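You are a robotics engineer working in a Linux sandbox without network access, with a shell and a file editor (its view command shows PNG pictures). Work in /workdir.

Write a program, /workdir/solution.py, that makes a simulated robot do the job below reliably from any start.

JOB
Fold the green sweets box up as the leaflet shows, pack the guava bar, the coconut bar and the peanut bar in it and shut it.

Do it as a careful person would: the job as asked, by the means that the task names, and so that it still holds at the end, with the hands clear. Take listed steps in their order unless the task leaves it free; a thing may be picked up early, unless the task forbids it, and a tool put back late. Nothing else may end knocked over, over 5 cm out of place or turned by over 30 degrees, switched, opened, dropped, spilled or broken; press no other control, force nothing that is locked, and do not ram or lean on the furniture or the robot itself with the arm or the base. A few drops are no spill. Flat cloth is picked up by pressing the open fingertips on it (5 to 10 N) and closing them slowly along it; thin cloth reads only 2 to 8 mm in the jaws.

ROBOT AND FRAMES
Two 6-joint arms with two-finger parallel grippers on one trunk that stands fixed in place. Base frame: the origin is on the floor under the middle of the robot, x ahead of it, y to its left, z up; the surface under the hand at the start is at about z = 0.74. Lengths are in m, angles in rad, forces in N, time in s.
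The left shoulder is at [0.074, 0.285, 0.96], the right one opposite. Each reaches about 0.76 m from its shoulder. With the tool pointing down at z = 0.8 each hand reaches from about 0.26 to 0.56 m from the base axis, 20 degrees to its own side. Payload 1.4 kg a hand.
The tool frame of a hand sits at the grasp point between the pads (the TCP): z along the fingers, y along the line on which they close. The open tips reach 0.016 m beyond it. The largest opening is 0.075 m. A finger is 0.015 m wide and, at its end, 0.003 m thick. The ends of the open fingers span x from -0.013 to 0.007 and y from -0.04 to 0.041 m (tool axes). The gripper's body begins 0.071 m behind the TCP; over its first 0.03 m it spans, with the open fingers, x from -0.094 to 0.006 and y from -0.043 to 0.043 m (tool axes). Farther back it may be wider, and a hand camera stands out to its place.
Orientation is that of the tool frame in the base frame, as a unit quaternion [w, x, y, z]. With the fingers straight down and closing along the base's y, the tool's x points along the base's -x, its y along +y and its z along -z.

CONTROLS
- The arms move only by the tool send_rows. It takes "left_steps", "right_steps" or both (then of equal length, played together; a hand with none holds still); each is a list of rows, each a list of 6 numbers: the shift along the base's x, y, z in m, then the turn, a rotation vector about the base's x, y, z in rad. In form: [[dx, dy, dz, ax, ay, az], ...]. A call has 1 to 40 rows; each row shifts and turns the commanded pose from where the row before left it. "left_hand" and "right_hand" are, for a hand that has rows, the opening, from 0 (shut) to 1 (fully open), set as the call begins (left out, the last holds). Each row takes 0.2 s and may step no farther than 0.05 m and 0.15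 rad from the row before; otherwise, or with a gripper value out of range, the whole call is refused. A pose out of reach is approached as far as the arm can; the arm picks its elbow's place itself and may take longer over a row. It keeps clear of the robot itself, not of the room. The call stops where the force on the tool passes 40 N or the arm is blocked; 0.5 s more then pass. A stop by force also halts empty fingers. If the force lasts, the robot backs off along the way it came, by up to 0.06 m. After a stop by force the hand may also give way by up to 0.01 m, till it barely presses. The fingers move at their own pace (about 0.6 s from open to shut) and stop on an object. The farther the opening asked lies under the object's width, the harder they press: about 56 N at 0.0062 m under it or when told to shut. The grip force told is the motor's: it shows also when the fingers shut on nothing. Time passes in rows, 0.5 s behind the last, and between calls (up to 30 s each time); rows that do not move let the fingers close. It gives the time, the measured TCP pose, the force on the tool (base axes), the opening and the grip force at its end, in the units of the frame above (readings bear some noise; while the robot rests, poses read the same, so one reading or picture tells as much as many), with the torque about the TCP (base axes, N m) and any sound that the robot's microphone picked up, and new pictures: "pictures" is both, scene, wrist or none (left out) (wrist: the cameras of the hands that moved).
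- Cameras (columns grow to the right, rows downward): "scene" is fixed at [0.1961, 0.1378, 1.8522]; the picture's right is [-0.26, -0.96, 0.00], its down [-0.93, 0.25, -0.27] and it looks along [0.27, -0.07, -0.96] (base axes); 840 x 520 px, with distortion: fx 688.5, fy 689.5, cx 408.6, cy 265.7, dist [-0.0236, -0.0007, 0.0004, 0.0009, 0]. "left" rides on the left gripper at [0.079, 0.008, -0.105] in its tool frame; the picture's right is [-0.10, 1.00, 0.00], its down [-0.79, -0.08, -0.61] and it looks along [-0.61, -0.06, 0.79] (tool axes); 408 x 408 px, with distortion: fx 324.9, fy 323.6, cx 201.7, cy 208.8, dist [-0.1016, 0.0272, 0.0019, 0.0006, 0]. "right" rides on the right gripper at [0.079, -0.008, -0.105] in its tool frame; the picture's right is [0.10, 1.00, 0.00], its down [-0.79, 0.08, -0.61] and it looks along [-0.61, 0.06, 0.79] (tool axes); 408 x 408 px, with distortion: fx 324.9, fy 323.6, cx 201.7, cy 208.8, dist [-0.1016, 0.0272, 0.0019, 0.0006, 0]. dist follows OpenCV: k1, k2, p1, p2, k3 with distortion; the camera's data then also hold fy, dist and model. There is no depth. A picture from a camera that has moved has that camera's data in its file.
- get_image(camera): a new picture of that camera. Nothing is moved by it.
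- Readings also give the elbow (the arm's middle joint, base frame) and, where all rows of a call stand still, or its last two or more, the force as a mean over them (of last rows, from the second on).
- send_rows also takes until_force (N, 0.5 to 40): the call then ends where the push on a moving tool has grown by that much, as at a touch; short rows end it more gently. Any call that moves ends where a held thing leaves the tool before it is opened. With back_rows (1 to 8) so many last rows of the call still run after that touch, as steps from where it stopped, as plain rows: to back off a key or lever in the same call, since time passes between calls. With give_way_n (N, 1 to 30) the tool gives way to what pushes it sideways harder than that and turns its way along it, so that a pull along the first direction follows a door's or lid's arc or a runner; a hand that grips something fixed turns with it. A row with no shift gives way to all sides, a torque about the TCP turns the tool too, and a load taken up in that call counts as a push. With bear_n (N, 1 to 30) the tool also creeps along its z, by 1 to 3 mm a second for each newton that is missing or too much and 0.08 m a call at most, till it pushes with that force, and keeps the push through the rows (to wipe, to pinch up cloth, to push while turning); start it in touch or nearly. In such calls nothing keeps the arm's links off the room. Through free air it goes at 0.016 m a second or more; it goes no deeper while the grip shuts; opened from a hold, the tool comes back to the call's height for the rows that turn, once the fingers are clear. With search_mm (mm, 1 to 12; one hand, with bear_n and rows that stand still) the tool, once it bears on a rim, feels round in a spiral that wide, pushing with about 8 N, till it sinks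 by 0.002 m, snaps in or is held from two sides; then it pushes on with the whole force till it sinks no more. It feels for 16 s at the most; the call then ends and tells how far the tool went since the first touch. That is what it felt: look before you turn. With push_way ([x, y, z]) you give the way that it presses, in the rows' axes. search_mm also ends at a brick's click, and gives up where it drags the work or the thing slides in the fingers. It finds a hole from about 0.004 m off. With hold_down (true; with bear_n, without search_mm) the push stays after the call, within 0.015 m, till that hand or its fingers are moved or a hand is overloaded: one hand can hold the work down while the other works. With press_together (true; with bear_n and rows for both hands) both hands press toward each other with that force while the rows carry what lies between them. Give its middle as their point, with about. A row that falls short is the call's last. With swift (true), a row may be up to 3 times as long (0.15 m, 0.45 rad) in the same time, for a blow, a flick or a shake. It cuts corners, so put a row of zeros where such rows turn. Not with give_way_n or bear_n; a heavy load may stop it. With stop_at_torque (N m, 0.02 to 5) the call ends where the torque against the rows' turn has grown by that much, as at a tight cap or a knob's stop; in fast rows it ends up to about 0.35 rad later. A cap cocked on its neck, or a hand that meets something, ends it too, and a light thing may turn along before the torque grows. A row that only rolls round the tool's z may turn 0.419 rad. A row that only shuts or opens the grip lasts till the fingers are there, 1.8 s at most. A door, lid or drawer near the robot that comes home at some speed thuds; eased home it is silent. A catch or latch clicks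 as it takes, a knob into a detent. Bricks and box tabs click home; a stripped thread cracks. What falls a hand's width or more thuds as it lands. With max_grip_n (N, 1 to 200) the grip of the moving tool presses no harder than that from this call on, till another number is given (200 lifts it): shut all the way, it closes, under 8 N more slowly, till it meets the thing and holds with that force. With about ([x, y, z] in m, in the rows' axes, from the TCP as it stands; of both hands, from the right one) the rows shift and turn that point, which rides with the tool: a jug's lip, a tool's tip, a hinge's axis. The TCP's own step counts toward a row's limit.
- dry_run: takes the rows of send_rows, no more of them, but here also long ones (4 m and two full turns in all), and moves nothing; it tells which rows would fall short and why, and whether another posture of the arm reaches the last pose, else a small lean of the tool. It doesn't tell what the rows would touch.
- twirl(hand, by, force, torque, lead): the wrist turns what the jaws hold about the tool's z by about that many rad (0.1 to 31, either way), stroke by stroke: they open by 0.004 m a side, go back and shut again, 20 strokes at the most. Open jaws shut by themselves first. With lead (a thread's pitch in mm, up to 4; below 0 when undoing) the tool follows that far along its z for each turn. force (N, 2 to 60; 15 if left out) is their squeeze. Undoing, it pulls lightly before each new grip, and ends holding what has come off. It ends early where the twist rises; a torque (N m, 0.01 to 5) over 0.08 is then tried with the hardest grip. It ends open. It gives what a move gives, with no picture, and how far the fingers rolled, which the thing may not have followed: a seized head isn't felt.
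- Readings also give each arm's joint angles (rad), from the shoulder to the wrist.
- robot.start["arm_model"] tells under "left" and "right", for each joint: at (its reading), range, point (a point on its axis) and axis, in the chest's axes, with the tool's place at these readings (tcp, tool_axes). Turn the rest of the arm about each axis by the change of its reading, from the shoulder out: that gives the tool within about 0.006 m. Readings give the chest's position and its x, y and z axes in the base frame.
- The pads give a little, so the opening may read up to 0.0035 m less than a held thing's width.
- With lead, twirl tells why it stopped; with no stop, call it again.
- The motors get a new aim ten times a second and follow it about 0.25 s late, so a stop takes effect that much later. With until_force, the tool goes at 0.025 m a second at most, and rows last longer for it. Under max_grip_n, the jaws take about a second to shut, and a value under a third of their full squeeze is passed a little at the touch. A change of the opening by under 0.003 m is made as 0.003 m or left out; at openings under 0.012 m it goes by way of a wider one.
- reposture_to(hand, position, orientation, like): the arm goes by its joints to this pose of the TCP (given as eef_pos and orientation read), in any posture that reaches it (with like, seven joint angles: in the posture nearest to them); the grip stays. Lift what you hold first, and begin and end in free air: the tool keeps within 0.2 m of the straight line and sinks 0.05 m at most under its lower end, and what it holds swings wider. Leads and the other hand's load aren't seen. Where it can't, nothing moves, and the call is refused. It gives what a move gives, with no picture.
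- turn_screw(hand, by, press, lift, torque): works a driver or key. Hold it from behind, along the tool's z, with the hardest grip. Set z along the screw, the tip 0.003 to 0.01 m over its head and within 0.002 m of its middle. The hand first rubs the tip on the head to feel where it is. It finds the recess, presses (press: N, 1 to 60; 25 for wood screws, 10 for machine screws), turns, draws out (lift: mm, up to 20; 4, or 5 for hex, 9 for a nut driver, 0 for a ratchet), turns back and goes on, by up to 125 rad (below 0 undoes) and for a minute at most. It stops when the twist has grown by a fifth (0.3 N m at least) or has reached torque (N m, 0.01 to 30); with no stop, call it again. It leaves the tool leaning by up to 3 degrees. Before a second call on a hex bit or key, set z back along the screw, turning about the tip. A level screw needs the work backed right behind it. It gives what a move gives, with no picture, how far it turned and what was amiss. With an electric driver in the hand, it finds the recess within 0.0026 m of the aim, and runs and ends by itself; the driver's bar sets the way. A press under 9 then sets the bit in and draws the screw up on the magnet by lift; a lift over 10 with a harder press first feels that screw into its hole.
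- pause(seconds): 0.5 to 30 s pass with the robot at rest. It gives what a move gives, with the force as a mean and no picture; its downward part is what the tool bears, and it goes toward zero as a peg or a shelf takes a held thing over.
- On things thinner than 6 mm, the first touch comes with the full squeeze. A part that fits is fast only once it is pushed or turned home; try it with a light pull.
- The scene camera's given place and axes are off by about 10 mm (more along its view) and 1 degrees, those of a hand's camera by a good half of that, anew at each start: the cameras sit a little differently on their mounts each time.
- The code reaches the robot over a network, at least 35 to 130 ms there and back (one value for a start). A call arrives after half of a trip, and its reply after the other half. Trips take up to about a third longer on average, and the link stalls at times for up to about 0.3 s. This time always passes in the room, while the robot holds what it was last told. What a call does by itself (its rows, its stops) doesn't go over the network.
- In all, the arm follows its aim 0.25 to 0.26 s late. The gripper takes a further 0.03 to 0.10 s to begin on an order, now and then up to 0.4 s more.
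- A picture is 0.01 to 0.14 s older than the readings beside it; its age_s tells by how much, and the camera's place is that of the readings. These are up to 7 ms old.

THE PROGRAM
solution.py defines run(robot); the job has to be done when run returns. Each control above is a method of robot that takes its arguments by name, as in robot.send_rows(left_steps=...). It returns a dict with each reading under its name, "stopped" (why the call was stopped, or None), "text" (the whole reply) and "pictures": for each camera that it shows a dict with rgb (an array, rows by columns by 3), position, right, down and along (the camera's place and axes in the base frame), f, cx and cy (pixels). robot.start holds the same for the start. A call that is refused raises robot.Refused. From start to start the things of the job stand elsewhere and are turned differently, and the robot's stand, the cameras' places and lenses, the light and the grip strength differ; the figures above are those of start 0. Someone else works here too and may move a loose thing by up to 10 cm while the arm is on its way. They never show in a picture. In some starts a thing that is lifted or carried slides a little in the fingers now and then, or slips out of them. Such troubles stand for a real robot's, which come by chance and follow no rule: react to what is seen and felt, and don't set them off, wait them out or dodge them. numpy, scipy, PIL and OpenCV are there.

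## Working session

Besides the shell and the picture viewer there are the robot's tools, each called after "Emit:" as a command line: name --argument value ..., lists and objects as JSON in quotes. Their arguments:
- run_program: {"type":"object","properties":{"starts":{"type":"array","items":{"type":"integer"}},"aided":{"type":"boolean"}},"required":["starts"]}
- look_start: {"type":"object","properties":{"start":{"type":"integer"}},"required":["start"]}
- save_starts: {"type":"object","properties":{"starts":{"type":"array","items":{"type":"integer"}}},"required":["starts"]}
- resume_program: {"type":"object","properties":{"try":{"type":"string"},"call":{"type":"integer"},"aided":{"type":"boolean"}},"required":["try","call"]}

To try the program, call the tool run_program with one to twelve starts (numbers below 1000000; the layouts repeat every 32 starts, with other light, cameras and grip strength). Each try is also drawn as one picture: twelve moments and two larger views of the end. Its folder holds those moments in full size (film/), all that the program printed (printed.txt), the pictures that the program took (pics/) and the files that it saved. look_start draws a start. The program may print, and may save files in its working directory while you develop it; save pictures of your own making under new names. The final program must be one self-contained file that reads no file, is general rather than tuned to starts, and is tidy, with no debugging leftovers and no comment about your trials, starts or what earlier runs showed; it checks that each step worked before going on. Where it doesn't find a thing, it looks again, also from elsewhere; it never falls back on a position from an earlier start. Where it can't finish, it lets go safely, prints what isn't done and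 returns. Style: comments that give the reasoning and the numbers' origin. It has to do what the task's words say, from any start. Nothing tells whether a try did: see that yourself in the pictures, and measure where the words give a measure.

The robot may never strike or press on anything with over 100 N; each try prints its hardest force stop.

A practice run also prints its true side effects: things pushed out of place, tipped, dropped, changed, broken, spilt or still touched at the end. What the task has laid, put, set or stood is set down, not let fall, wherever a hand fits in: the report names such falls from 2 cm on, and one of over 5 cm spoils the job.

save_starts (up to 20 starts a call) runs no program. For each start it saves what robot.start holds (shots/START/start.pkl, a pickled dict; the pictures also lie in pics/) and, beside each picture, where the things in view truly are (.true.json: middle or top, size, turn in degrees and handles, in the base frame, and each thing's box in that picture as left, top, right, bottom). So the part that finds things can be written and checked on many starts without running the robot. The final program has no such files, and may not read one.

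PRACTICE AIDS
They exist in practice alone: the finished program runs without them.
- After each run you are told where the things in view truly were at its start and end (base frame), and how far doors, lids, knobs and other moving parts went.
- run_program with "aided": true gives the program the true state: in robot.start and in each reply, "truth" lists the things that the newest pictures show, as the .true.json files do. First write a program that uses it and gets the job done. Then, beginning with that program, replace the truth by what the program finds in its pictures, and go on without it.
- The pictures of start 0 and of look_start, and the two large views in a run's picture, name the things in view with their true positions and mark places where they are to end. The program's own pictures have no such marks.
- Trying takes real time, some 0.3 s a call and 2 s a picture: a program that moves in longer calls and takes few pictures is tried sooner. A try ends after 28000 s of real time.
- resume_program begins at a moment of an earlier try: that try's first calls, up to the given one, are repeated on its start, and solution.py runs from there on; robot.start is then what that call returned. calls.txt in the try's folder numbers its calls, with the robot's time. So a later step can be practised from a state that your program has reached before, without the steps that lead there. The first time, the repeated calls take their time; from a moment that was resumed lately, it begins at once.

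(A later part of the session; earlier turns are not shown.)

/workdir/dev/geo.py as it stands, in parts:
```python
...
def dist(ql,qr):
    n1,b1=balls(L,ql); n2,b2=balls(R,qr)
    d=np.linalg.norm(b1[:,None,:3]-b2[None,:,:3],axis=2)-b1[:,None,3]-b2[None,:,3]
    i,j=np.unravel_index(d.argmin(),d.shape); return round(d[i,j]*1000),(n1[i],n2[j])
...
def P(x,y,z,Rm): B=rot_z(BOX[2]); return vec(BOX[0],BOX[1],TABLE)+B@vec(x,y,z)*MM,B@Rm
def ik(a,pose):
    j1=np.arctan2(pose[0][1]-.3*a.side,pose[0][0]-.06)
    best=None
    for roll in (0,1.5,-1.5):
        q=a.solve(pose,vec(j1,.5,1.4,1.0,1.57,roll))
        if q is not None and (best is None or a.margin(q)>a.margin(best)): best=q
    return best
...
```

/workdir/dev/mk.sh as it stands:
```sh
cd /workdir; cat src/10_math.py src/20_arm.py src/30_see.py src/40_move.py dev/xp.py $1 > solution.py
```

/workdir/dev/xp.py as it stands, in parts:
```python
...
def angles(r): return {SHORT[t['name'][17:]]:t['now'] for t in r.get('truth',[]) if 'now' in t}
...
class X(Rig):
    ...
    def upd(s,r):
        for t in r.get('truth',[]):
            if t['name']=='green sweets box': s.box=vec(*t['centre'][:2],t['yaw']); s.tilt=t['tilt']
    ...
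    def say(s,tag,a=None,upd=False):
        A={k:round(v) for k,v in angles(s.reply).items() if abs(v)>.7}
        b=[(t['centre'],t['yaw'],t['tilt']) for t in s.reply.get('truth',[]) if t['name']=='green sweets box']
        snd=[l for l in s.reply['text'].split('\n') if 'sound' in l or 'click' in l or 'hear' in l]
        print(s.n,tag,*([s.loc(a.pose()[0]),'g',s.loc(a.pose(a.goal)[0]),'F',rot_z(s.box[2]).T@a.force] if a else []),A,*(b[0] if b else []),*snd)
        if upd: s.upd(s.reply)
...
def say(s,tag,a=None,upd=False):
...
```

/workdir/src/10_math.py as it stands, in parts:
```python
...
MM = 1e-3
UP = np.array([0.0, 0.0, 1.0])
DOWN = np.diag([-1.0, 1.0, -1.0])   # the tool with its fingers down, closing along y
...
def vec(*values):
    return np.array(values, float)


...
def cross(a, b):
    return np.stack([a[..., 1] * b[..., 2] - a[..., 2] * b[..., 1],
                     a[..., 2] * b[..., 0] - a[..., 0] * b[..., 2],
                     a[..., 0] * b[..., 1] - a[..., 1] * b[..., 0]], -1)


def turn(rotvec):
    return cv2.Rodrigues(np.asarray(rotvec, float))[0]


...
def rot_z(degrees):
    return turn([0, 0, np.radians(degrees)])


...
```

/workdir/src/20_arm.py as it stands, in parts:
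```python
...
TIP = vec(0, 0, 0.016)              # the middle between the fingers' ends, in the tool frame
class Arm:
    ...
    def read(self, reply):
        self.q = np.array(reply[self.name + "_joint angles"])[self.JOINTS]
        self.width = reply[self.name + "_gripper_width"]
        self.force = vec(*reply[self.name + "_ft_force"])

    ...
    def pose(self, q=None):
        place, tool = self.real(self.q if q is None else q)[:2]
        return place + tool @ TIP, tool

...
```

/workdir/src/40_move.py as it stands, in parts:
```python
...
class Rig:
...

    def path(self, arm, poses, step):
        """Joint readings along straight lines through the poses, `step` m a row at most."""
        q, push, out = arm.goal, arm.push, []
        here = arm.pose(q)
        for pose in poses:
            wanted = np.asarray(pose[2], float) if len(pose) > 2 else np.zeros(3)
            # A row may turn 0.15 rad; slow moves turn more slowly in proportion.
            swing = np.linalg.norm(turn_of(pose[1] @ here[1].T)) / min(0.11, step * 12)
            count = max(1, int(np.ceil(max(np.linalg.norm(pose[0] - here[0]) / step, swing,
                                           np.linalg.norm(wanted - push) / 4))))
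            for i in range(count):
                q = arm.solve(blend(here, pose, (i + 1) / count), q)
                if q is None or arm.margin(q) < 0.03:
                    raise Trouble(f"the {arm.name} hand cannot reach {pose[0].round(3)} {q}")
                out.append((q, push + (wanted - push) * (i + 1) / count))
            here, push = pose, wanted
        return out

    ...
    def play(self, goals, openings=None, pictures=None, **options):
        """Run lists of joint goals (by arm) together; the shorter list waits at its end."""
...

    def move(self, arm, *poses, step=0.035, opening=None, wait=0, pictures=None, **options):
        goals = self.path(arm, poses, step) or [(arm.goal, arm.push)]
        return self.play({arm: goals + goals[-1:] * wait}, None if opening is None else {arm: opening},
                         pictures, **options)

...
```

View /workdir/v/a.png

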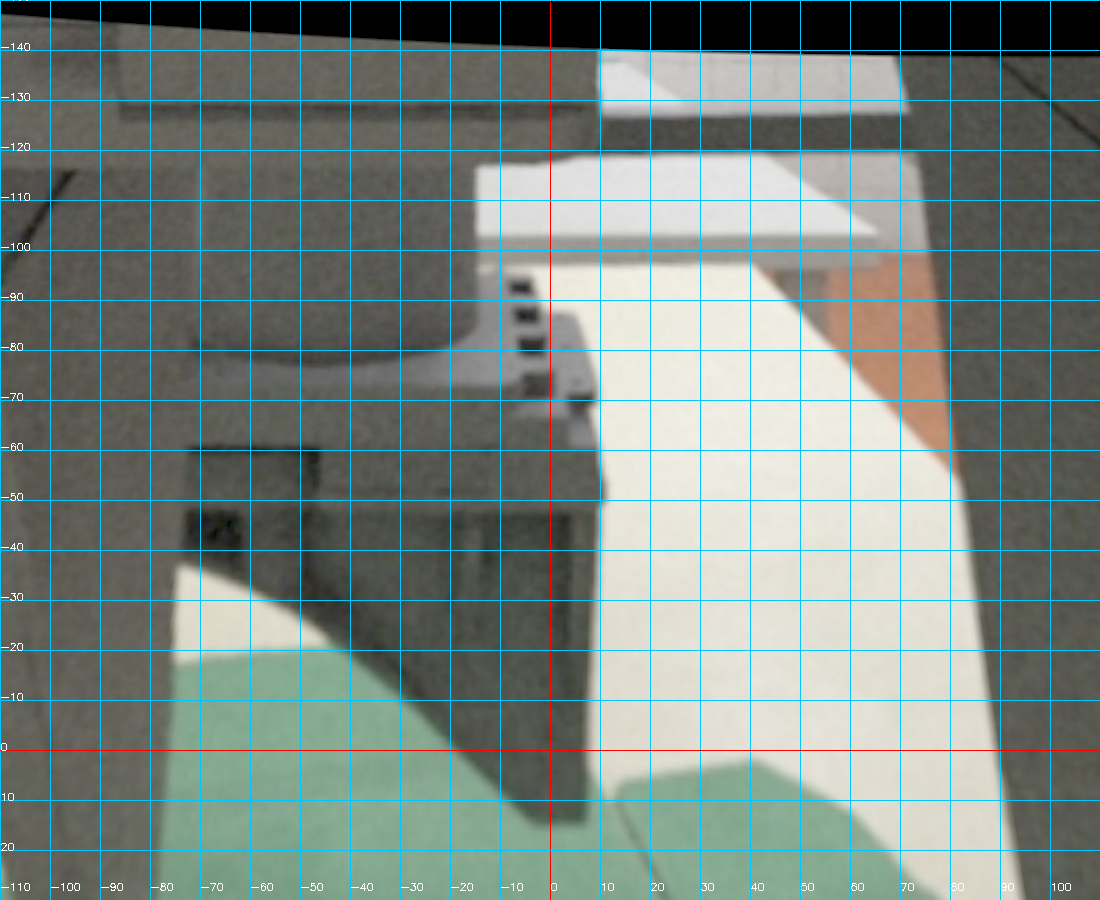

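```bash
cd /workdir && cat > src/25_box.py <<'EOF'
# ---------------------------------------------------------------- the box

CARD = 0.003                        # the card's thickness; the creases bend about its middle
LEFT, RIGHT = -1, 1                 # the box's sides, as signs of its x


def make_panels():
    """Each panel's parent, a point of its crease, the way out from there, and its outline when flat.

    The box's frame: origin under the middle of the floor panel, y toward the lid, z up. The sizes (mm)
    were measured in hand-camera pictures of the flat blank.
    """
    def mirrored(half):
        return half + [(-x, y) for x, y in half[::-1]]

    panels = {
        "floor": (None, (0, 0), (0, 1), mirrored([(83.2, -56.6), (83.2, 56.6)])),
        "front": ("floor", (0, -56.6), (0, -1),
                  mirrored([(3, -108.9), (8, -112), (11, -119.4), (79.8, -119.4), (79.8, -56.6)])),
        "back": ("floor", (0, 56.6), (0, 1), mirrored([(79.8, 56.6), (79.8, 119.4)])),
        "lid": ("back", (0, 119.4), (0, 1), mirrored([(72.1, 119.4), (72.1, 229.1)])),
        "tuck": ("lid", (0, 229.1), (0, 1),
                 mirrored([(67.3, 229.1), (67.3, 268.5), (64.4, 275.4), (60.2, 280.8), (54.5, 284.3), (48, 286.3)]))}
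    ear = [(79.8, 59), (131, 59), (132.5, 63), (132.5, 101.6), (107.5, 115.6), (79.8, 117.3)]
    wing = [(72.1, 121.9), (73.9, 121.9), (88.9, 127), (102, 136.6), (116.4, 153.8), (126, 169.2), (126, 203.9),
            (72.1, 222.9)]
    for side in (LEFT, RIGHT):
        for name, parent, crease, outline in (
                ("front ear", "front", 79.8, [(x, -y) for x, y in ear[::-1]]),
                ("back ear", "back", 79.8, ear),
                ("wing", "lid", 72.1, wing),
                ("outer", "floor", 83.2, [(83.2, -57.9), (146.3, -57.9), (146.3, 57.9), (83.2, 57.9)]),
                ("top", ("outer", side), 146.3, [(146.3, -57.9), (152.9, -53.8), (152.9, 53.8), (146.3, 57.9)]),
                ("inner", ("top", side), 152.9, [(152.9, -53.8), (214.6, -50.7), (214.6, 50.7), (152.9, 53.8)])):
            panels[name, side] = (parent, (side * crease, 0), (side, 0), [(side * x, y) for x, y in outline[::side]])
    return {name: (parent, vec(*crease, 0) * MM + UP * CARD / 2, vec(*out, 0),
                   np.array([(x * MM, y * MM, CARD / 2) for x, y in outline]))
            for name, (parent, crease, out, outline) in panels.items()}


PANELS = make_panels()
CREASES = list(PANELS)[1:]


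def fold(angles):
    """For creases bent by these angles (degrees), each panel's (turn, shift) from its flat place."""
    placed = {"floor": (np.eye(3), np.zeros(3))}
    for name in CREASES:
        parent, crease, out, _ = PANELS[name]
        bend = turn(cross(out, UP) * np.radians(angles.get(name, 0)))
        axes, shift = placed[parent]
        placed[name] = axes @ bend, shift + axes @ (crease - bend @ crease)
    return placed


def on_panel(name, x, y, angles, off=0):
    """Where the blank's point (x, y) lies (mm), taken `off` mm out from the card's outer face."""
    axes, shift = fold(angles)[name]
    return axes @ vec(x, y, -off) + shift / MM


EOF
cat > dev/ld.py <<'EOF'
import pickle,time,sys,re,glob,json
exec(''.join(open(f'/workdir/src/{n}.py').read() for n in ('10_math','20_arm','25_box','30_see')))
np.set_printoptions(suppress=True,precision=2,linewidth=200)
def start(s): return pickle.load(open(f'/workdir/shots/{s}/start.pkl','rb'))
EOF
cat > dev/hand.py <<'EOF'
# offline clearance checker: hand point cloud against panels
def _cloud(open_mm,side):
    pts=[];nm=[]
    def add(n,p): pts.extend(p); nm.extend([n]*len(p))
    zs=np.r_[np.arange(16,-20,-3.),np.arange(-20,-72,-5.)]
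    xs=np.interp(-zs,[-16,0,22,42,50,72],[-4,-19,-43,-75,-94,-94])
    for z,x0 in zip(zs,xs):
        t=3+.22*(16-z)
        for s in (-1,1):
            n='tip' if z>-5 else 'fin'
            y0=s*open_mm/2
            X=np.linspace(x0,7,max(2,int((7-x0)/5)+1))
            tt=np.minimum(t,3+(X-x0)*.6+ (t if z<-48 else 0))
            add(n,[(x,y0+s*u,z) for x,u in zip(X,tt)]); 
            if open_mm>3: add(n,[(x,y0,z) for x in X])
            add(n,[(7,y0+s*u,z) for u in np.linspace(0,t,max(2,int(t/4)+1))]); add(n,[(x0,y0,z)])
    def box(n,lo,hi,d=7):
        g=[np.linspace(a,b,max(2,int((b-a)/d)+1)) for a,b in zip(lo,hi)]
        G=np.stack(np.meshgrid(*g),-1).reshape(-1,3); on=((G==lo)|(G==hi)).any(1); add(n,G[on].tolist())
    box('body',(-94,-43,-88),(7,43,-71))
    for z in np.arange(-95,-200,-8): add('motor',[(-44+31*np.cos(a),31*np.sin(a),z) for a in np.arange(0,6.28,.25)])
    box('cam',(70,8*side-15,-132),(100,8*side+15,-100)); add('boom',[(x,8*side*max(x,0)/79+dy,-123) for x in range(-10,72,4) for dy in (-4,4)])
    return np.array(nm),np.array(pts)*MM
_C={}
def cloud(open_mm,side):
    k=(round(open_mm),side)
    if k not in _C: _C[k]=_cloud(*k)
    return _C[k]
def pdist(P,poly):
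    a=poly[:,:2]; b=np.roll(a,-1,0); d=b-a; w=P[:,None,:2]-a
    t=np.clip((w*d).sum(2)/(d*d).sum(1),0,1); e=np.linalg.norm(w-t[...,None]*d,axis=2).min(1)
    cr=((a[:,1]>P[:,None,1])!=(b[:,1]>P[:,None,1]))&(P[:,None,0]<a[:,0]+d[:,0]*(P[:,None,1]-a[:,1])/(d[:,1]+1e-12))
    e=np.where(cr.sum(1)%2==1,0,e)
    return np.hypot(e,np.abs(P[:,2]-CARD/2))-CARD/2
def nm(k): return k if isinstance(k,str) else ('R' if k[1]>0 else 'L')+k[0].replace(' ','')
def clear(tip,Rm,angles,open_mm=0,side=1,lim=10):
    """tip (mm) and tool axes in the box frame -> close (part,panel) pairs in mm"""
    names,pts=cloud(open_mm,side); W=np.array(tip)*MM+(pts-TIP)@Rm.T; out={}
    for k,(ax,sh) in fold(angles).items():
        loc=(W-sh)@ax; poly=PANELS[k][3]
        near=((loc>poly.min(0)-lim*MM-CARD)&(loc<poly.max(0)+lim*MM+CARD)).all(1)
        if not near.any(): continue
        d=pdist(loc[near],poly)/MM
        for n in set(names[near]):
            m=d[names[near]==n].min()
            if m<lim: out[n+'/'+nm(k)]=round(float(m))
    for n in ('fin','body','motor','cam'):
        m=W[names==n,2].min()/MM
        if m<lim: out[n+'/table']=round(float(m))
    return out
def hand(body,lx=0,ly=0):
    """body side toward yaw `body` (box frame); the hand leans by lx toward +x and ly toward +y (degrees)"""
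    return turn(np.radians([-ly,lx,0]))@rot_z(body)@DOWN
def mir(Rm): return np.diag([-1.,1,1])@Rm@np.diag([1.,-1,1])
EOF
cat >> dev/geo.py <<'EOF'
exec(open('/workdir/dev/hand.py').read())
BOX=[.38,0,-90]
def show(tag,angles,l=None,r=None):
    """l, r = (x,y,z,R[,opening mm])"""
    qs={};s=tag+':'
    for a,p in ((L,l),(R,r)):
        if p is None: continue
        q=ik(a,P(*p[:4])); qs[a]=q
        if q is None: s+=f' {a.name[0].upper()} NOIK'
        else:
            m=np.minimum(q-a.limits[:,0],a.limits[:,1]-q); s+=f' {a.name[0].upper()} m{m.min():.2f}j{m.argmin()+1}'
        s+=' '+' '.join(f'{k}{v}' for k,v in sorted(clear(p[:3],p[3],angles,p[4] if len(p)>4 else 0,a.side).items()) if not (k.startswith('tip') and v>3))
    if len(qs)==2 and all(q is not None for q in qs.values()): s+=' | %d %s'%dist(qs[L],qs[R])
    print(s)
EOF
sed -i 's#src/20_arm.py src/30_see.py#src/20_arm.py src/25_box.py src/30_see.py#' dev/mk.sh
cat > /tmp/a.py <<'EOF'
exec(open('/workdir/dev/geo.py').read())
for HL in ((25,25,3,hand(70,-30,10)),(0,25,3,hand(70,-35,0)),(0,25,3,hand(40,-30,0))):
  print('--')
  for X0 in (25,50):
    show('lift',{},HL,(X0,-123,0,hand(170,0,0)))
    show('lift',{},HL,(X0,-123,0,hand(20,0,0)))
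    show('60',{'front':60},HL,(X0,-91,54,hand(20,0,0)))
    show('under',{'front':45},HL,(X0,-85,10,hand(180,0,-45)))
    show('under',{'front':45},HL,(X0,-85,10,hand(10,0,-45)))
    show('90',{'front':90},HL,(X0,-62,45,hand(20,10,-30)))
    show('170',{'front':170},HL,(X0,-12,13,hand(30,20,-20)))
    show('170',{'front':170},HL,(X0,-12,13,hand(90,25,-15)))
EOF
python /tmp/a.py
```

```text
--
lift: L m0.82j4 tip/floor-1 R m0.93j4 tip/front0 | 20 ('cam', 'body')
lift: L m0.82j4 tip/floor-1 R m0.00j6 tip/front0 | 61 ('cam', 'j5')
60: L m0.82j4 tip/floor-1 R m0.07j6 tip/front-1 | 49 ('fore', 'j5')
under: L m0.82j4 tip/floor-1 R m0.80j5 fin/front2 | 72 ('cam', 'body')
under: L m0.82j4 tip/floor-1 R m-0.31j6 fin/Rfrontear9 fin/front-1 | 100 ('tip', 'tip')
90: L m0.82j4 tip/floor-1 R m0.06j6 fin/front3 tip/front0 | 85 ('tip', 'tip')
170: L m0.82j4 tip/floor-1 R m0.41j6 tip/front0 | 28 ('tip', 'tip')
170: L m0.82j4 tip/floor-1 R m0.97j3 tip/front0 | 23 ('body', 'body')
lift: L m0.82j4 tip/floor-1 R m0.98j4 tip/front0 | 33 ('cam', 'j5')
lift: L m0.82j4 tip/floor-1 R m0.06j6 tip/front0 | 80 ('body', 'j5')
60: L m0.82j4 tip/floor-1 R m0.13j6 tip/front-1 | 66 ('j4', 'j5')
under: L m0.82j4 tip/floor-1 R m0.77j3 fin/front2 | 79 ('cam', 'body')
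under: L m0.82j4 tip/floor-1 R m-0.26j6 fin/Rfrontear1 fin/front-1 | 103 ('tip', 'tip')
90: L m0.82j4 tip/floor-1 R m0.12j6 fin/Rfrontear6 fin/front3 tip/front0 | 89 ('tip', 'tip')
170: L m0.82j4 tip/floor-1 R m0.47j6 tip/front0 | 36 ('tip', 'tip')
170: L m0.82j4 tip/floor-1 R m0.91j3 tip/front0 | 37 ('tip', 'tip')
--
lift: L m1.00j5 tip/floor-1 R m0.93j4 tip/front0 | 27 ('cam', 'body')
lift: L m1.00j5 tip/floor-1 R m0.00j6 tip/front0 | 72 ('body', 'j5')
60: L m1.00j5 tip/floor-1 R m0.07j6 tip/front-1 | 55 ('j4', 'j5')
under: L m1.00j5 tip/floor-1 R m0.80j5 fin/front2 | 63 ('cam', 'body')
under: L m1.00j5 tip/floor-1 R m-0.31j6 fin/Rfrontear9 fin/front-1 | 102 ('tip', 'tip')
90: L m1.00j5 cam/Lfrontear6 tip/floor-1 R m0.06j6 fin/front3 tip/front0 | 88 ('fin', 'tip')
170: L m1.00j5 tip/floor-1 R m0.41j6 tip/front0 | 36 ('tip', 'tip')
170: L m1.00j5 tip/floor-1 R m0.97j3 tip/front0 | 37 ('tip', 'tip')
lift: L m1.00j5 tip/floor-1 R m0.98j4 tip/front0 | 48 ('cam', 'body')
lift: L m1.00j5 tip/floor-1 R m0.06j6 tip/front0 | 84 ('body', 'j5')
60: L m1.00j5 tip/floor-1 R m0.13j6 tip/front-1 | 79 ('j4', 'j5')
under: L m1.00j5 tip/floor-1 R m0.77j3 fin/front2 | 77 ('cam', 'body')
under: L m1.00j5 tip/floor-1 R m-0.26j6 fin/Rfrontear1 fin/front-1 | 110 ('tip', 'tip')
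90: L m1.00j5 cam/Lfrontear6 tip/floor-1 R m0.12j6 fin/Rfrontear6 fin/front3 tip/front0 | 98 ('tip', 'tip')
170: L m1.00j5 tip/floor-1 R m0.47j6 tip/front0 | 53 ('tip', 'tip')
170: L m1.00j5 tip/floor-1 R m0.91j3 tip/front0 | 55 ('tip', 'tip')
--
lift: L m1.10j5 tip/floor-1 R m0.93j4 tip/front0 | 48 ('fore', 'j5')
lift: L m1.10j5 tip/floor-1 R m0.00j6 tip/front0 | 60 ('body', 'j5')
60: L m1.10j5 tip/floor-1 R m0.07j6 tip/front-1 | 25 ('j4', 'j5')
under: L m1.10j5 tip/floor-1 R m0.80j5 fin/front2 | 98 ('cam', 'body')
under: L m1.10j5 tip/floor-1 R m-0.31j6 fin/Rfrontear9 fin/front-1 | 103 ('tip', 'tip')
90: L m1.10j5 tip/floor-1 R m0.06j6 fin/front3 tip/front0 | 85 ('body', 'tip')
170: L m1.10j5 tip/floor-1 R m0.41j6 tip/front0 | 37 ('tip', 'tip')
170: L m1.10j5 tip/floor-1 R m0.97j3 tip/front0 | 2 ('body', 'body')
lift: L m1.10j5 tip/floor-1 R m0.98j4 tip/front0 | 49 ('j4', 'j5')
lift: L m1.10j5 tip/floor-1 R m0.06j6 tip/front0 | 68 ('body', 'j5')
60: L m1.10j5 tip/floor-1 R m0.13j6 tip/front-1 | 48 ('j4', 'j5')
under: L m1.10j5 tip/floor-1 R m0.77j3 fin/front2 | 112 ('cam', 'body')
under: L m1.10j5 tip/floor-1 R m-0.26j6 fin/Rfrontear1 fin/front-1 | 111 ('tip', 'tip')
90: L m1.10j5 tip/floor-1 R m0.12j6 fin/Rfrontear6 fin/front3 tip/front0 | 98 ('fin', 'tip')
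170: L m1.10j5 tip/floor-1 R m0.47j6 tip/front0 | 54 ('tip', 'tip')
170: L m1.10j5 tip/floor-1 R m0.91j3 tip/front0 | 25 ('body', 'body')
```

```bash
cd /workdir && python - <<'EOF'
s=open('src/40_move.py').read()
s=s.replace("def path(self, arm, poses, step):","def path(self, arm, poses, step, ramp=4):").replace("np.linalg.norm(wanted - push) / 4","np.linalg.norm(wanted - push) / ramp")
s=s.replace("step=0.035, opening=None,","step=0.035, ramp=4, opening=None,").replace("self.path(arm, poses, step) or","self.path(arm, poses, step, ramp) or")
open('src/40_move.py','w').write(s)
s=open('dev/xp.py').read()
s+='''
def hand(body,lx=0,ly=0): return turn(np.radians([-ly,lx,0]))@rot_z(body)@DOWN
def mir(Rm): return np.diag([-1.,1,1])@Rm@np.diag([1.,-1,1])
def go(s,a,*ps,step=35,tag=None,opening=None,**k):
    ok=s.move(a,*[s.P(*p) for p in ps],step=step*MM,opening=None if opening is None else opening*MM,pictures=k.pop('pictures','wrist' if tag else None),**k)
    if tag: s.say(tag,a)
    return ok
X.go=go
def hold(s,a,X_,Y,H,F=18,z=3):
    s.go(a,(X_,Y,z+25,H)); s.go(a,(X_,Y,z-2,H),(X_,Y,z-2,H,(0,0,-F)),step=6); a.held=(X_,Y,z-2,H,F)
def lift_off(s,a,up=25):
    X_,Y,z,H,F=a.held; s.go(a,(X_,Y,z,H),(X_,Y,z+up,H),step=10,ramp=6)
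X.hold=hold; X.lift_off=lift_off
def flat_lift(x,a,hinge,out,Lw,H,tmax,N=7,tag='lift'):
    o=x.left if a is x.right else x.right
    hinge,out=vec(*hinge,0),vec(*out,0)
    def at(t,N=N,down=0,gap=0,dz=0):
        c,s=np.cos(np.radians(t)),np.sin(np.radians(t)); d=out*c+UP*s
        return x.P(*(hinge+d*Lw+out*(3+gap)+UP*dz),H,-N*d-down*UP)
    x.move(a,at(0,0,0,4,25)); x.move(a,at(0,0,0,3,4),at(0,0,2,3,0),step=.005)
    hp=o.held
    g={o:x.path(o,[x.P(*hp[:4],out*N*.5-hp[4]*UP)],.005,.5),a:x.path(a,[at(0,N,2),at(0,N,0)],.005,.8)}
    x.play(g); x.say(tag+' pre',a)
    x.move(a,*[at(t) for t in np.arange(6,tmax+1,6)],step=.04,pictures='wrist'); x.say(tag+' up',a)
    g={o:x.path(o,[x.P(*hp[:4],-hp[4]*UP)],.005),a:x.path(a,[at(tmax,0),at(tmax,0,0,30,10)],.02)}
    x.play(g,pictures='wrist'); x.say(tag+' off',a)
X.flat_lift=flat_lift
'''
open('dev/xp.py','w').write(s)
EOF
cat > dev/e6.py <<'EOF'
def exp(x):
    L,R=x.left,x.right
    x.go(L,(-200,0,200,hand(70,-10,0)),opening=0)
    x.go(R,(0,10,60,hand(90)),opening=75); x.go(R,(0,10,2,hand(90)),(0,10,2,hand(90),(0,0,-5)),step=6,tag='press')
    x.go(R,(0,10,2,hand(77),(0,0,-5)),step=5,tag='turn13')
    x.go(R,(0,10,2,hand(60),(0,0,-5)),step=5,tag='turn30')
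    x.go(R,(-20,10,2,hand(60),(0,0,-5)),step=5,tag='shift')
    x.go(R,(-20,-15,2,hand(60),(0,0,-5)),step=5,tag='shift')
    x.go(R,(-20,-15,2,hand(60)),(-20,-15,60,hand(60)),step=10,tag='up'); x.upd(x.reply); print(x.box)
    x.go(R,(80,-130,80,hand(175)),opening=0)
    x.hold(L,20,25,hand(70,-30,5))
    x.flat_lift(R,(35,-56.6),(0,-1),62.8,hand(178),60)
    H=hand(178,0,-45)
    x.go(R,(35,-140,40,H),(35,-135,6,H),step=15)
    x.go(R,(35,-105,7,H),(35,-85,18,H),(35,-62,42,H),step=8,tag='90')
    x.go(R,(35,-35,40,hand(150,10,-35)),step=8,tag='120')
    x.go(R,(35,-14,20,hand(120,20,-25)),(35,-10,10,hand(120,20,-25)),step=8,tag='170')
    x.go(R,(35,-40,45,hand(150,10,-35)),(35,-80,50,hand(150,10,-35)),step=12,tag='off')
    for T in (2,5,10):
        x.go(R,(35,-35,40,hand(150,10,-35)),(35,-14,20,hand(120,20,-25)),(35,-10,10,hand(120,20,-25)),step=12,wait=5*T); 
        x.go(R,(35,-40,45,hand(150,10,-35)),(35,-80,50,hand(150,10,-35)),step=12,tag=f'off{T}')
EOF
sh dev/mk.sh dev/e6.py
```

```text
(no output)
```

Emit:
run_program --starts '[17]' --aided true

```text
start 17: the program ran to its end; ended at 84 s after 28 calls; force stops 0; side effects: db box is still touched; picture: runs/020_start17/film.png
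truly, at the start (base frame, m): green sweets box middle [0.395, -0.019, 0.741], turned -77.0 degrees; guava bar middle [0.415, 0.344, 0.748], turned -132.0 degrees; green sweets box inside top [0.399, -0.018, 0.743], turned -77.0 degrees; coconut bar middle [0.385, -0.31, 0.748], turned 76.0 degrees; peanut bar middle [0.527, 0.275, 0.748], turned -89.0 degrees; green sweets box front wall middle [0.31, -0.039, 0.741], turned to 0.0 degrees (shut 90.0, open 0.0); green sweets box right front ear middle [0.335, -0.141, 0.741], turned to -0.0 degrees (shut 90.0, open 0.0); green sweets box left front ear middle [0.287, 0.063, 0.741], turned to -0.0 degrees (shut 90.0, open 0.0); green sweets box right outer wall middle [0.421, -0.131, 0.741], turned to -0.0 degrees (shut 90.0, open 0.0); green sweets box right wall top middle [0.429, -0.165, 0.741], turned to 0.0 degrees (shut 90.0, open 0.0); green sweets box left outer wall middle [0.369, 0.093, 0.741], turned to -0.0 degrees (shut 90.0, open 0.0); green sweets box right inner wall middle [0.437, -0.199, 0.741], turned to 0.0 degrees (shut 90.0, open 0.0); green sweets box left wall top middle [0.361, 0.127, 0.741], turned to 0.0 degrees (shut 90.0, open 0.0); green sweets box back wall middle [0.481, 0.001, 0.741], turned to -0.0 degrees (shut 90.0, open 0.0); green sweets box right back ear middle [0.503, -0.102, 0.741], turned to 0.0 degrees (shut 90.0, open 0.0); green sweets box left inner wall middle [0.354, 0.16, 0.741], turned to 0.0 degrees (shut 90.0, open 0.0)
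truly, at the end (base frame, m): green sweets box middle [0.389, -0.011, 0.741], turned -79.0 degrees; guava bar middle [0.415, 0.344, 0.748], turned -132.0 degrees; green sweets box inside top [0.393, -0.011, 0.743], turned -79.0 degrees; coconut bar middle [0.385, -0.31, 0.748], turned 76.0 degrees; peanut bar middle [0.527, 0.275, 0.748], turned -89.0 degrees; green sweets box back wall middle [0.475, 0.006, 0.741], turned to 0.0 degrees (shut 90.0, open 0.0); green sweets box front wall middle [0.303, -0.029, 0.741], turned to 0.0 degrees (shut 90.0, open 0.0); green sweets box right front ear middle [0.325, -0.131, 0.742], turned to 0.0 degrees (shut 90.0, open 0.0); green sweets box right outer wall middle [0.412, -0.124, 0.742], turned to 0.1 degrees (shut 90.0, open 0.0); green sweets box right back ear middle [0.495, -0.097, 0.742], turned to 0.0 degrees (shut 90.0, open 0.0); green sweets box left outer wall middle [0.366, 0.101, 0.742], turned to 0.1 degrees (shut 90.0, open 0.0); green sweets box left back ear middle [0.453, 0.109, 0.742], turned to 0.0 degrees (shut 90.0, open 0.0); green sweets box right wall top middle [0.419, -0.158, 0.742], turned to 0.0 degrees (shut 90.0, open 0.0); green sweets box lid middle [0.56, 0.023, 0.742], turned to -0.0 degrees (shut 90.0, open 0.0); green sweets box left front ear middle [0.283, 0.074, 0.742], turned to 0.0 degrees (shut 90.0, open 0.0); green sweets box left wall top middle [0.359, 0.136, 0.742], turned to -0.0 degrees (shut 90.0, open 0.0)
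truly, parts that move: green sweets box front wall turns from 90 (shut) to 0 (open) degrees: 0 at the start, 0 to 0.1 on the way, 0 at the end; green sweets box right front ear turns from 90 (shut) to 0 (open) degrees: -0 at the start, -0 to -0 on the way, 0 at the end; green sweets box left front ear turns from 90 (shut) to 0 (open) degrees: -0 at the start, -0 to -0 on the way, 0 at the end; green sweets box right outer wall turns from 90 (shut) to 0 (open) degrees: -0 at the start, -0 to 0.2 on the way, 0.1 at the end; green sweets box right wall top turns from 90 (shut) to 0 (open) degrees: 0 at the start, 0 to 0 on the way, 0 at the end; green sweets box left outer wall turns from 90 (shut) to 0 (open) degrees: -0 at the start, -0 to 0.1 on the way, 0.1 at the end; green sweets box right inner wall turns from 90 (shut) to 0 (open) degrees: 0 at the start, 0 to 0 on the way, -0 at the end; green sweets box left wall top turns from 90 (shut) to 0 (open) degrees: 0 at the start, 0 to 0 on the way, -0 at the end
3 press 1,8,2 g 0,10,2 F 1,-0,7  
4 turn13 -0,5,3 g 0,10,2 F -0,1,3  
5 turn30 -3,6,2 g 0,10,2 F -4,3,4  BOX -1 2 -0 y-1 t0
6 shift -12,6,3 g -20,10,2 F 3,-3,6  BOX -4 4 -0 y-1 t0
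7 shift -17,-2,4 g -20,-15,2 F -1,5,5  BOX -9 -2 -0 y-1 t0
8 up -19,-16,58 g -20,-15,60 F 2,-1,-2  BOX -9 -4 1 y-1 t0
[  0.4  -0.  -78. ]
14 lift pre 33,-114,2 g 35,-122,-0 F 0,-8,1  BOX 0 0 -0 y-1 t0
15 lift up 28,-70,51 g 35,-91,54 F 0,-1,0  BOX 0 0 -0 y-1 t0
16 lift off 34,-121,65 g 35,-121,64 F 0,2,-0  BOX 0 0 -0 y-1 t0
stopped: None ["right hand out of reach, approached as far as the arm can: row 6 (row 6: the arm would meet the robot's body; short by 0.008 m and 0.07 rad)"]
stopped: None ["right hand out of reach, approached as far as the arm can: row 1 (row 1: the arm would meet the robot's body; short by 0.012 m and 0.052 rad)"]
18 90 36,-135,49 g 36,-135,49 F -1,0,-1  BOX 0 0 -0 y-1 t0
19 120 36,-35,40 g 35,-35,40 F 1,-2,-0  BOX 0 0 -0 y-1 t0
20 170 35,-10,12 g 35,-10,10 F -0,-1,-0  BOX 0 0 -0 y-1 t0
21 off 35,-79,52 g 35,-80,50 F -0,1,-1  BOX 0 0 -0 y-1 t0
23 off2 35,-79,53 g 35,-80,50 F -0,2,-1  BOX 0 0 -0 y-1 t0
25 off5 37,-81,51 g 35,-80,50 F -1,2,-1  BOX 0 0 -0 y-1 t0
28 off10 35,-78,54 g 35,-80,50 F -0,2,-2  BOX 0 0 -0 y-1 t0
```

```bash
cd /workdir && cat > dev/e6.py <<'EOF'
RESUME=('020_start17',13)
def exp(x):
    L,R=x.left,x.right
    x.box=vec(.389,-.011,-78.4); H=hand(178)
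    x.go(R,(35,-125.4,0,H,(0,0,-2)),tag='down')
    for N in (3,5,7,9):
        x.go(R,(35,-122.4,0,H,(0,N,-2)),ramp=.8,tag=f'N{N}')
    for z in (2,4,6,8,10,13):
        x.go(R,(35,-122.4,z,H,(0,9,-2)),tag=f'z{z}')
        if x.loc(R.pose()[0])[1]>-100: break
EOF
sh dev/mk.sh dev/e6.py
```

```text
(no output)
```

Emit:
resume_program --try "020_start17" --call 13 --aided true

```text
start 17: the program ran to its end; ended at 41 s after 11 calls; force stops 0; side effects: db box is still touched; db box front is still touched; picture: runs/021_start17/film.png
truly, at the start (base frame, m): green sweets box middle [0.395, -0.019, 0.741], turned -77.0 degrees; guava bar middle [0.415, 0.344, 0.748], turned -132.0 degrees; green sweets box inside top [0.399, -0.018, 0.743], turned -77.0 degrees; coconut bar middle [0.385, -0.31, 0.748], turned 76.0 degrees; peanut bar middle [0.527, 0.275, 0.748], turned -89.0 degrees; green sweets box front wall middle [0.31, -0.039, 0.741], turned to 0.0 degrees (shut 90.0, open 0.0); green sweets box right front ear middle [0.335, -0.141, 0.741], turned to -0.0 degrees (shut 90.0, open 0.0); green sweets box left front ear middle [0.287, 0.063, 0.741], turned to -0.0 degrees (shut 90.0, open 0.0); green sweets box right outer wall middle [0.421, -0.131, 0.741], turned to -0.0 degrees (shut 90.0, open 0.0); green sweets box right wall top middle [0.429, -0.165, 0.741], turned to 0.0 degrees (shut 90.0, open 0.0); green sweets box left outer wall middle [0.369, 0.093, 0.741], turned to -0.0 degrees (shut 90.0, open 0.0); green sweets box right inner wall middle [0.437, -0.199, 0.741], turned to 0.0 degrees (shut 90.0, open 0.0); green sweets box left wall top middle [0.361, 0.127, 0.741], turned to 0.0 degrees (shut 90.0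, open 0.0); green sweets box back wall middle [0.481, 0.001, 0.741], turned to -0.0 degrees (shut 90.0, open 0.0); green sweets box right back ear middle [0.503, -0.102, 0.741], turned to 0.0 degrees (shut 90.0, open 0.0); green sweets box left inner wall middle [0.354, 0.16, 0.741], turned to 0.0 degrees (shut 90.0, open 0.0)
truly, at the end (base frame, m): green sweets box middle [0.389, -0.011, 0.741], turned -78.0 degrees; guava bar middle [0.415, 0.344, 0.748], turned -132.0 degrees; green sweets box inside top [0.393, -0.011, 0.743], turned -78.0 degrees; coconut bar middle [0.385, -0.31, 0.748], turned 76.0 degrees; peanut bar middle [0.527, 0.275, 0.748], turned -89.0 degrees; green sweets box front wall middle [0.303, -0.029, 0.745], turned to 6.9 degrees (shut 90.0, open 0.0); green sweets box back wall middle [0.475, 0.006, 0.741], turned to 0.0 degrees (shut 90.0, open 0.0); green sweets box right front ear middle [0.325, -0.131, 0.745], turned to 0.0 degrees (shut 90.0, open 0.0); green sweets box right outer wall middle [0.412, -0.124, 0.741], turned to 0.0 degrees (shut 90.0, open 0.0); green sweets box right back ear middle [0.495, -0.097, 0.742], turned to 0.0 degrees (shut 90.0, open 0.0); green sweets box left outer wall middle [0.366, 0.101, 0.741], turned to 0.0 degrees (shut 90.0, open 0.0); green sweets box right wall top middle [0.419, -0.158, 0.742], turned to -0.0 degrees (shut 90.0, open 0.0); green sweets box left front ear middle [0.283, 0.074, 0.745], turned to 0.0 degrees (shut 90.0, open 0.0); green sweets box lid middle [0.56, 0.024, 0.742], turned to -0.0 degrees (shut 90.0, open 0.0); green sweets box left wall top middle [0.359, 0.136, 0.742], turned to 0.0 degrees (shut 90.0, open 0.0); green sweets box right lid wing middle [0.579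, -0.07, 0.742], turned to 0.0 degrees (shut 90.0, open 0.0)
truly, parts that move: green sweets box front wall turns from 90 (shut) to 0 (open) degrees: 0 at the start, 0 to 6.9 on the way, 6.9 at the end; green sweets box right front ear turns from 90 (shut) to 0 (open) degrees: -0 at the start, -0 to -0 on the way, 0 at the end; green sweets box left front ear turns from 90 (shut) to 0 (open) degrees: -0 at the start, -0 to -0 on the way, 0 at the end; green sweets box right outer wall turns from 90 (shut) to 0 (open) degrees: -0 at the start, -0 to -0 on the way, 0 at the end; green sweets box right wall top turns from 90 (shut) to 0 (open) degrees: 0 at the start, 0 to 0 on the way, -0 at the end; green sweets box left outer wall turns from 90 (shut) to 0 (open) degrees: -0 at the start, -0 to -0 on the way, 0 at the end; green sweets box right inner wall turns from 90 (shut) to 0 (open) degrees: 0 at the start, 0 to 0 on the way, -0 at the end; green sweets box left wall top turns from 90 (shut) to 0 (open) degrees: 0 at the start, 0 to 0 on the way, 0 at the end
14 down 37,-129,2 g 35,-125,-0 F 2,-2,0  
15 N3 35,-119,1 g 35,-122,-0 F 0,-2,2  
16 N5 34,-115,1 g 35,-122,-0 F 2,-6,3  
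17 N7 34,-114,1 g 35,-122,-0 F -0,-6,3  
18 N9 33,-114,1 g 35,-122,-0 F 1,-9,2  
19 z2 33,-114,1 g 35,-122,2 F 0,-7,-1  
20 z4 33,-113,2 g 35,-122,4 F -0,-6,-1  
21 z6 33,-113,3 g 35,-122,6 F 0,-7,-2  
22 z8 33,-113,5 g 35,-122,8 F -1,-7,-2 F3 
23 z10 34,-113,7 g 35,-122,10 F 2,-8,-2 F5 
24 z13 34,-113,9 g 35,-122,13 F 1,-7,-2 F7
```

```bash
cd /workdir && python - <<'EOF'
import cv2,numpy as np,glob
fs=sorted(glob.glob('runs/021_start17/pics/*right.png')); print(fs)
ims=[]
for f in (fs[-11],fs[-8],fs[-1]):
    im=cv2.imread(f)[130:260,130:290]; im=(255*(im/255.)**.6).astype(np.uint8); ims.append(cv2.resize(im,None,fx=3.2,fy=3.2,interpolation=cv2.INTER_CUBIC))
cv2.imwrite('v/a.png',np.hstack(ims))
EOF
```

```text
['runs/021_start17/pics/020_right.png', 'runs/021_start17/pics/021_right.png', 'runs/021_start17/pics/022_right.png', 'runs/021_start17/pics/023_right.png', 'runs/021_start17/pics/024_right.png', 'runs/021_start17/pics/026_right.png', 'runs/021_start17/pics/027_right.png', 'runs/021_start17/pics/028_right.png', 'runs/021_start17/pics/029_right.png', 'runs/021_start17/pics/030_right.png', 'runs/021_start17/pics/031_right.png']
```

View /workdir/v/a.png

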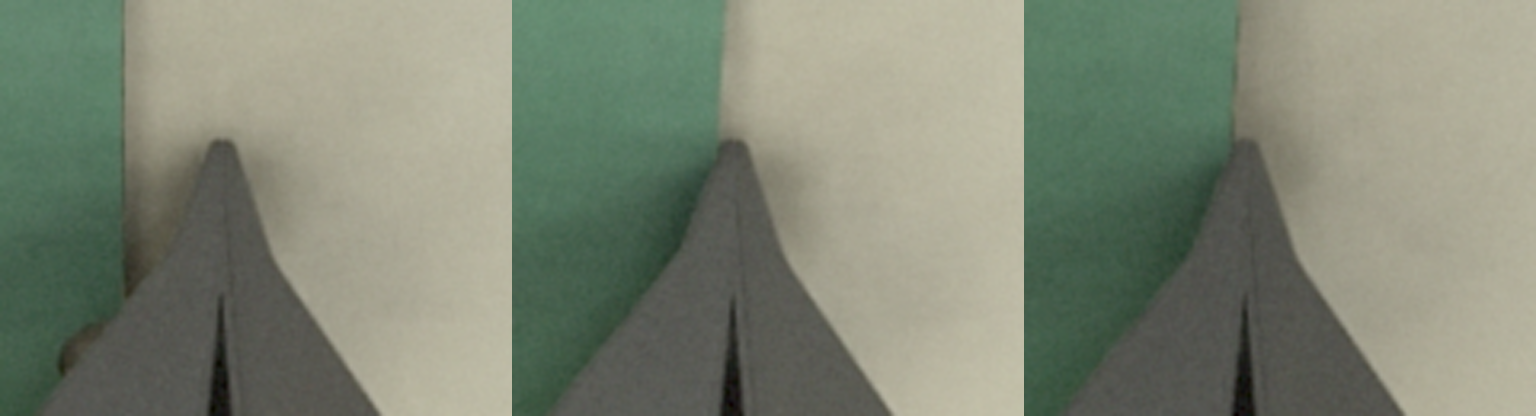

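```bash
cd /workdir && python - <<'EOF'
s=open('dev/xp.py').read()
i=s.index('def flat_lift')
s=s[:i]+'''def flat_lift(x,a,hinge,out,Lw,H,tmax,N=9,tag='lift'):
    o=x.left if a is x.right else x.right
    hinge,out=vec(*hinge,0),vec(*out,0)
    def at(t,N=N,down=0,gap=0,dz=0):
        c,s=np.cos(np.radians(t)),np.sin(np.radians(t)); d=out*c+UP*s
        return x.P(*(hinge+d*Lw+out*(2+gap)+UP*dz),H,-N*d-down*UP)
    x.move(a,at(0,0,0,4,25)); x.move(a,at(0,0,0,3,4),at(0,0,3,3,0),step=.005)
    hp=o.held
    g={o:x.path(o,[x.P(*hp[:4],out*N*.5-hp[4]*UP)],.005,.5),a:x.path(a,[at(0,N,3)],.005,.8)}
    x.play(g); x.say(tag+' pre',a)
    x.move(a,*[at(t,N,max(0,3-t/4)) for t in [1,2,3,4.5,6,8,10,12,15,*range(18,tmax+1,4)]],step=.04,pictures='wrist'); x.say(tag+' up',a)
    g={o:x.path(o,[x.P(*hp[:4],-hp[4]*UP)],.005),a:x.path(a,[at(tmax,0),at(tmax,0,0,25,5)],.02)}
    x.play(g,pictures='wrist'); x.say(tag+' off',a)
X.flat_lift=flat_lift
def two(s,ls,rs,step=5,tag=None,ramp=4,**k):
    g={s.left:s.path(s.left,[s.P(*p) for p in ls],step*MM,ramp) or [(s.left.goal,s.left.push)],s.right:s.path(s.right,[s.P(*p) for p in rs],step*MM,ramp) or [(s.right.goal,s.right.push)]}
    ok=s.play(g,pictures='wrist' if tag else None,**k)
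    if tag: s.say(tag,s.left); print('    R',s.loc(s.right.pose()[0]).round(),'g',s.loc(s.right.pose(s.right.goal)[0]).round())
    return ok
X.two=two
'''
open('dev/xp.py','w').write(s)
EOF
cat > dev/e6.py <<'EOF'
def exp(x):
    L,R=x.left,x.right
    HL,HR=hand(80,-15,0),hand(100,15,0)
    x.go(L,(-150,0,150,HL),opening=0); x.go(R,(150,0,150,HR),opening=0)
    def pt(a,s,c=(0,0)): return c[0]+s*105*np.cos(np.radians(a)),c[1]+s*105*np.sin(np.radians(a))
    x.two([(*pt(0,-1),25,HL)],[(*pt(0,1),25,HR)],step=30)
    D=(0,0,-5)
    x.two([(*pt(0,-1),2,HL),(*pt(0,-1),2,HL,D)],[(*pt(0,1),2,HR),(*pt(0,1),2,HR,D)],tag='down')
    for A in ((-5,-10,-15,-20),(-25,-30,-35,-40),(-35,-30,-25,-20,-15,-10,-5,0)):
        x.two([(*pt(a,-1),2,HL,D) for a in A],[(*pt(a,1),2,HR,D) for a in A],step=10,tag=f'rot{A[-1]}')
    x.two([(*pt(0,-1,(-50,0)),2,HL,D)],[(*pt(0,1,(-50,0)),2,HR,D)],step=10,tag='x-50')
    x.two([(*pt(0,-1,(0,20)),2,HL,D)],[(*pt(0,1,(0,20)),2,HR,D)],step=10,tag='x0y20')
    x.two([(*pt(0,-1,(0,20)),2,HL),(*pt(0,-1,(0,20)),60,HL)],[(*pt(0,1,(0,20)),2,HR),(*pt(0,1,(0,20)),60,HR)],step=10,tag='up')
    x.upd(x.reply); print(x.box)
    x.go(R,(80,-130,80,hand(175)),opening=0)
    x.hold(L,20,25,hand(70,-30,5))
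    x.flat_lift(R,(35,-56.6),(0,-1),62.8,hand(178,0,-14),62)
EOF
sh dev/mk.sh dev/e6.py
```

```text
(no output)
```

Emit:
run_program --starts '[17]' --aided true

```text
start 17: the program ran to its end; ended at 42 s after 18 calls; force stops 0; side effects: db box is still touched; picture: runs/022_start17/film.png
truly, at the start (base frame, m): green sweets box middle [0.395, -0.019, 0.741], turned -77.0 degrees; guava bar middle [0.415, 0.344, 0.748], turned -132.0 degrees; green sweets box inside top [0.399, -0.018, 0.743], turned -77.0 degrees; coconut bar middle [0.385, -0.31, 0.748], turned 76.0 degrees; peanut bar middle [0.527, 0.275, 0.748], turned -89.0 degrees; green sweets box front wall middle [0.31, -0.039, 0.741], turned to 0.0 degrees (shut 90.0, open 0.0); green sweets box right front ear middle [0.335, -0.141, 0.741], turned to -0.0 degrees (shut 90.0, open 0.0); green sweets box left front ear middle [0.287, 0.063, 0.741], turned to -0.0 degrees (shut 90.0, open 0.0); green sweets box right outer wall middle [0.421, -0.131, 0.741], turned to -0.0 degrees (shut 90.0, open 0.0); green sweets box right wall top middle [0.429, -0.165, 0.741], turned to 0.0 degrees (shut 90.0, open 0.0); green sweets box left outer wall middle [0.369, 0.093, 0.741], turned to -0.0 degrees (shut 90.0, open 0.0); green sweets box right inner wall middle [0.437, -0.199, 0.741], turned to 0.0 degrees (shut 90.0, open 0.0); green sweets box left wall top middle [0.361, 0.127, 0.741], turned to 0.0 degrees (shut 90.0, open 0.0); green sweets box back wall middle [0.481, 0.001, 0.741], turned to -0.0 degrees (shut 90.0, open 0.0); green sweets box right back ear middle [0.503, -0.102, 0.741], turned to 0.0 degrees (shut 90.0, open 0.0); green sweets box left inner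 wall middle [0.354, 0.16, 0.741], turned to 0.0 degrees (shut 90.0, open 0.0)
truly, at the end (base frame, m): green sweets box middle [0.412, -0.009, 0.741], turned -77.0 degrees; guava bar middle [0.415, 0.344, 0.748], turned -132.0 degrees; green sweets box inside top [0.415, -0.008, 0.743], turned -77.0 degrees; coconut bar middle [0.385, -0.31, 0.748], turned 76.0 degrees; peanut bar middle [0.527, 0.275, 0.748], turned -89.0 degrees; green sweets box back wall middle [0.497, 0.011, 0.741], turned to 0.0 degrees (shut 90.0, open 0.0); green sweets box front wall middle [0.326, -0.028, 0.742], turned to 0.1 degrees (shut 90.0, open 0.0); green sweets box right front ear middle [0.35, -0.13, 0.742], turned to 0.1 degrees (shut 90.0, open 0.0); green sweets box right outer wall middle [0.437, -0.121, 0.742], turned to 0.2 degrees (shut 90.0, open 0.0); green sweets box right back ear middle [0.519, -0.092, 0.742], turned to 0.1 degrees (shut 90.0, open 0.0); green sweets box left outer wall middle [0.386, 0.103, 0.742], turned to 0.0 degrees (shut 90.0, open 0.0); green sweets box left back ear middle [0.473, 0.113, 0.742], turned to 0.1 degrees (shut 90.0, open 0.0); green sweets box right wall top middle [0.445, -0.155, 0.742], turned to 0.1 degrees (shut 90.0, open 0.0); green sweets box lid middle [0.582, 0.03, 0.742], turned to 0.0 degrees (shut 90.0, open 0.0); green sweets box left front ear middle [0.304, 0.074, 0.742], turned to 0.1 degrees (shut 90.0, open 0.0); green sweets box left wall top middle [0.378, 0.137, 0.742], turned to 0.3 degrees (shut 90.0, open 0.0)
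truly, parts that move: green sweets box front wall turns from 90 (shut) to 0 (open) degrees: 0 at the start, 0 to 0.1 on the way, 0.1 at the end; green sweets box right front ear turns from 90 (shut) to 0 (open) degrees: -0 at the start, -0 to 0.1 on the way, 0.1 at the end; green sweets box left front ear turns from 90 (shut) to 0 (open) degrees: -0 at the start, -0 to 0.1 on the way, 0.1 at the end; green sweets box right outer wall turns from 90 (shut) to 0 (open) degrees: -0 at the start, -0 to 0.2 on the way, 0.2 at the end; green sweets box right wall top turns from 90 (shut) to 0 (open) degrees: 0 at the start, 0 to 0.1 on the way, 0.1 at the end; green sweets box left outer wall turns from 90 (shut) to 0 (open) degrees: -0 at the start, -0 to -0 on the way, 0 at the end; green sweets box right inner wall turns from 90 (shut) to 0 (open) degrees: 0 at the start, 0 to 0 on the way, 0 at the end; green sweets box left wall top turns from 90 (shut) to 0 (open) degrees: 0 at the start, 0 to 0.3 on the way, 0.3 at the end
4 down -107,-2,3 g -105,-0,2 F 1,-0,7  
    R [106.  -2.   1.] g [105.  -0.   2.]
5 rot-20 -108,7,2 g -99,36,2 F -2,-5,7  BOX 0 0 -0 y-3 t0
    R [102. -14.   4.] g [ 99. -36.   2.]
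6 rot-40 -96,40,1 g -80,67,2 F -4,-6,8  BOX 4 2 -0 y-19 t0
    R [ 87. -46.   4.] g [ 80. -67.   2.]
7 rot0 -100,18,4 g -105,0,2 F 2,3,3  BOX 4 4 -0 y-10 t0
    R [ 99. -26.   2.] g [105.  -0.   2.]
8 x-50 -143,7,3 g -155,0,2 F 2,2,2  BOX -27 7 -0 y-3 t0
    R [ 66. -10.   3.] g [55. -0.  2.]
9 x0y20 -122,11,2 g -105,20,2 F -4,-3,8  BOX -10 17 -0 y0 t0
    R [93.  7.  2.] g [105.  20.   2.]
10 up -107,22,58 g -105,20,60 F 1,0,-1  BOX -6 19 1 y0 t0
    R [103.  18.  59.] g [105.  20.  60.]
[  0.4  -0.  -77. ]
16 lift pre 19,-71,17 g 35,-121,-0 F 1,-1,1  
17 lift up 31,-76,51 g 35,-88,55 F 2,-2,0  
18 lift off 35,-113,59 g 35,-113,60 F -2,2,-1
```

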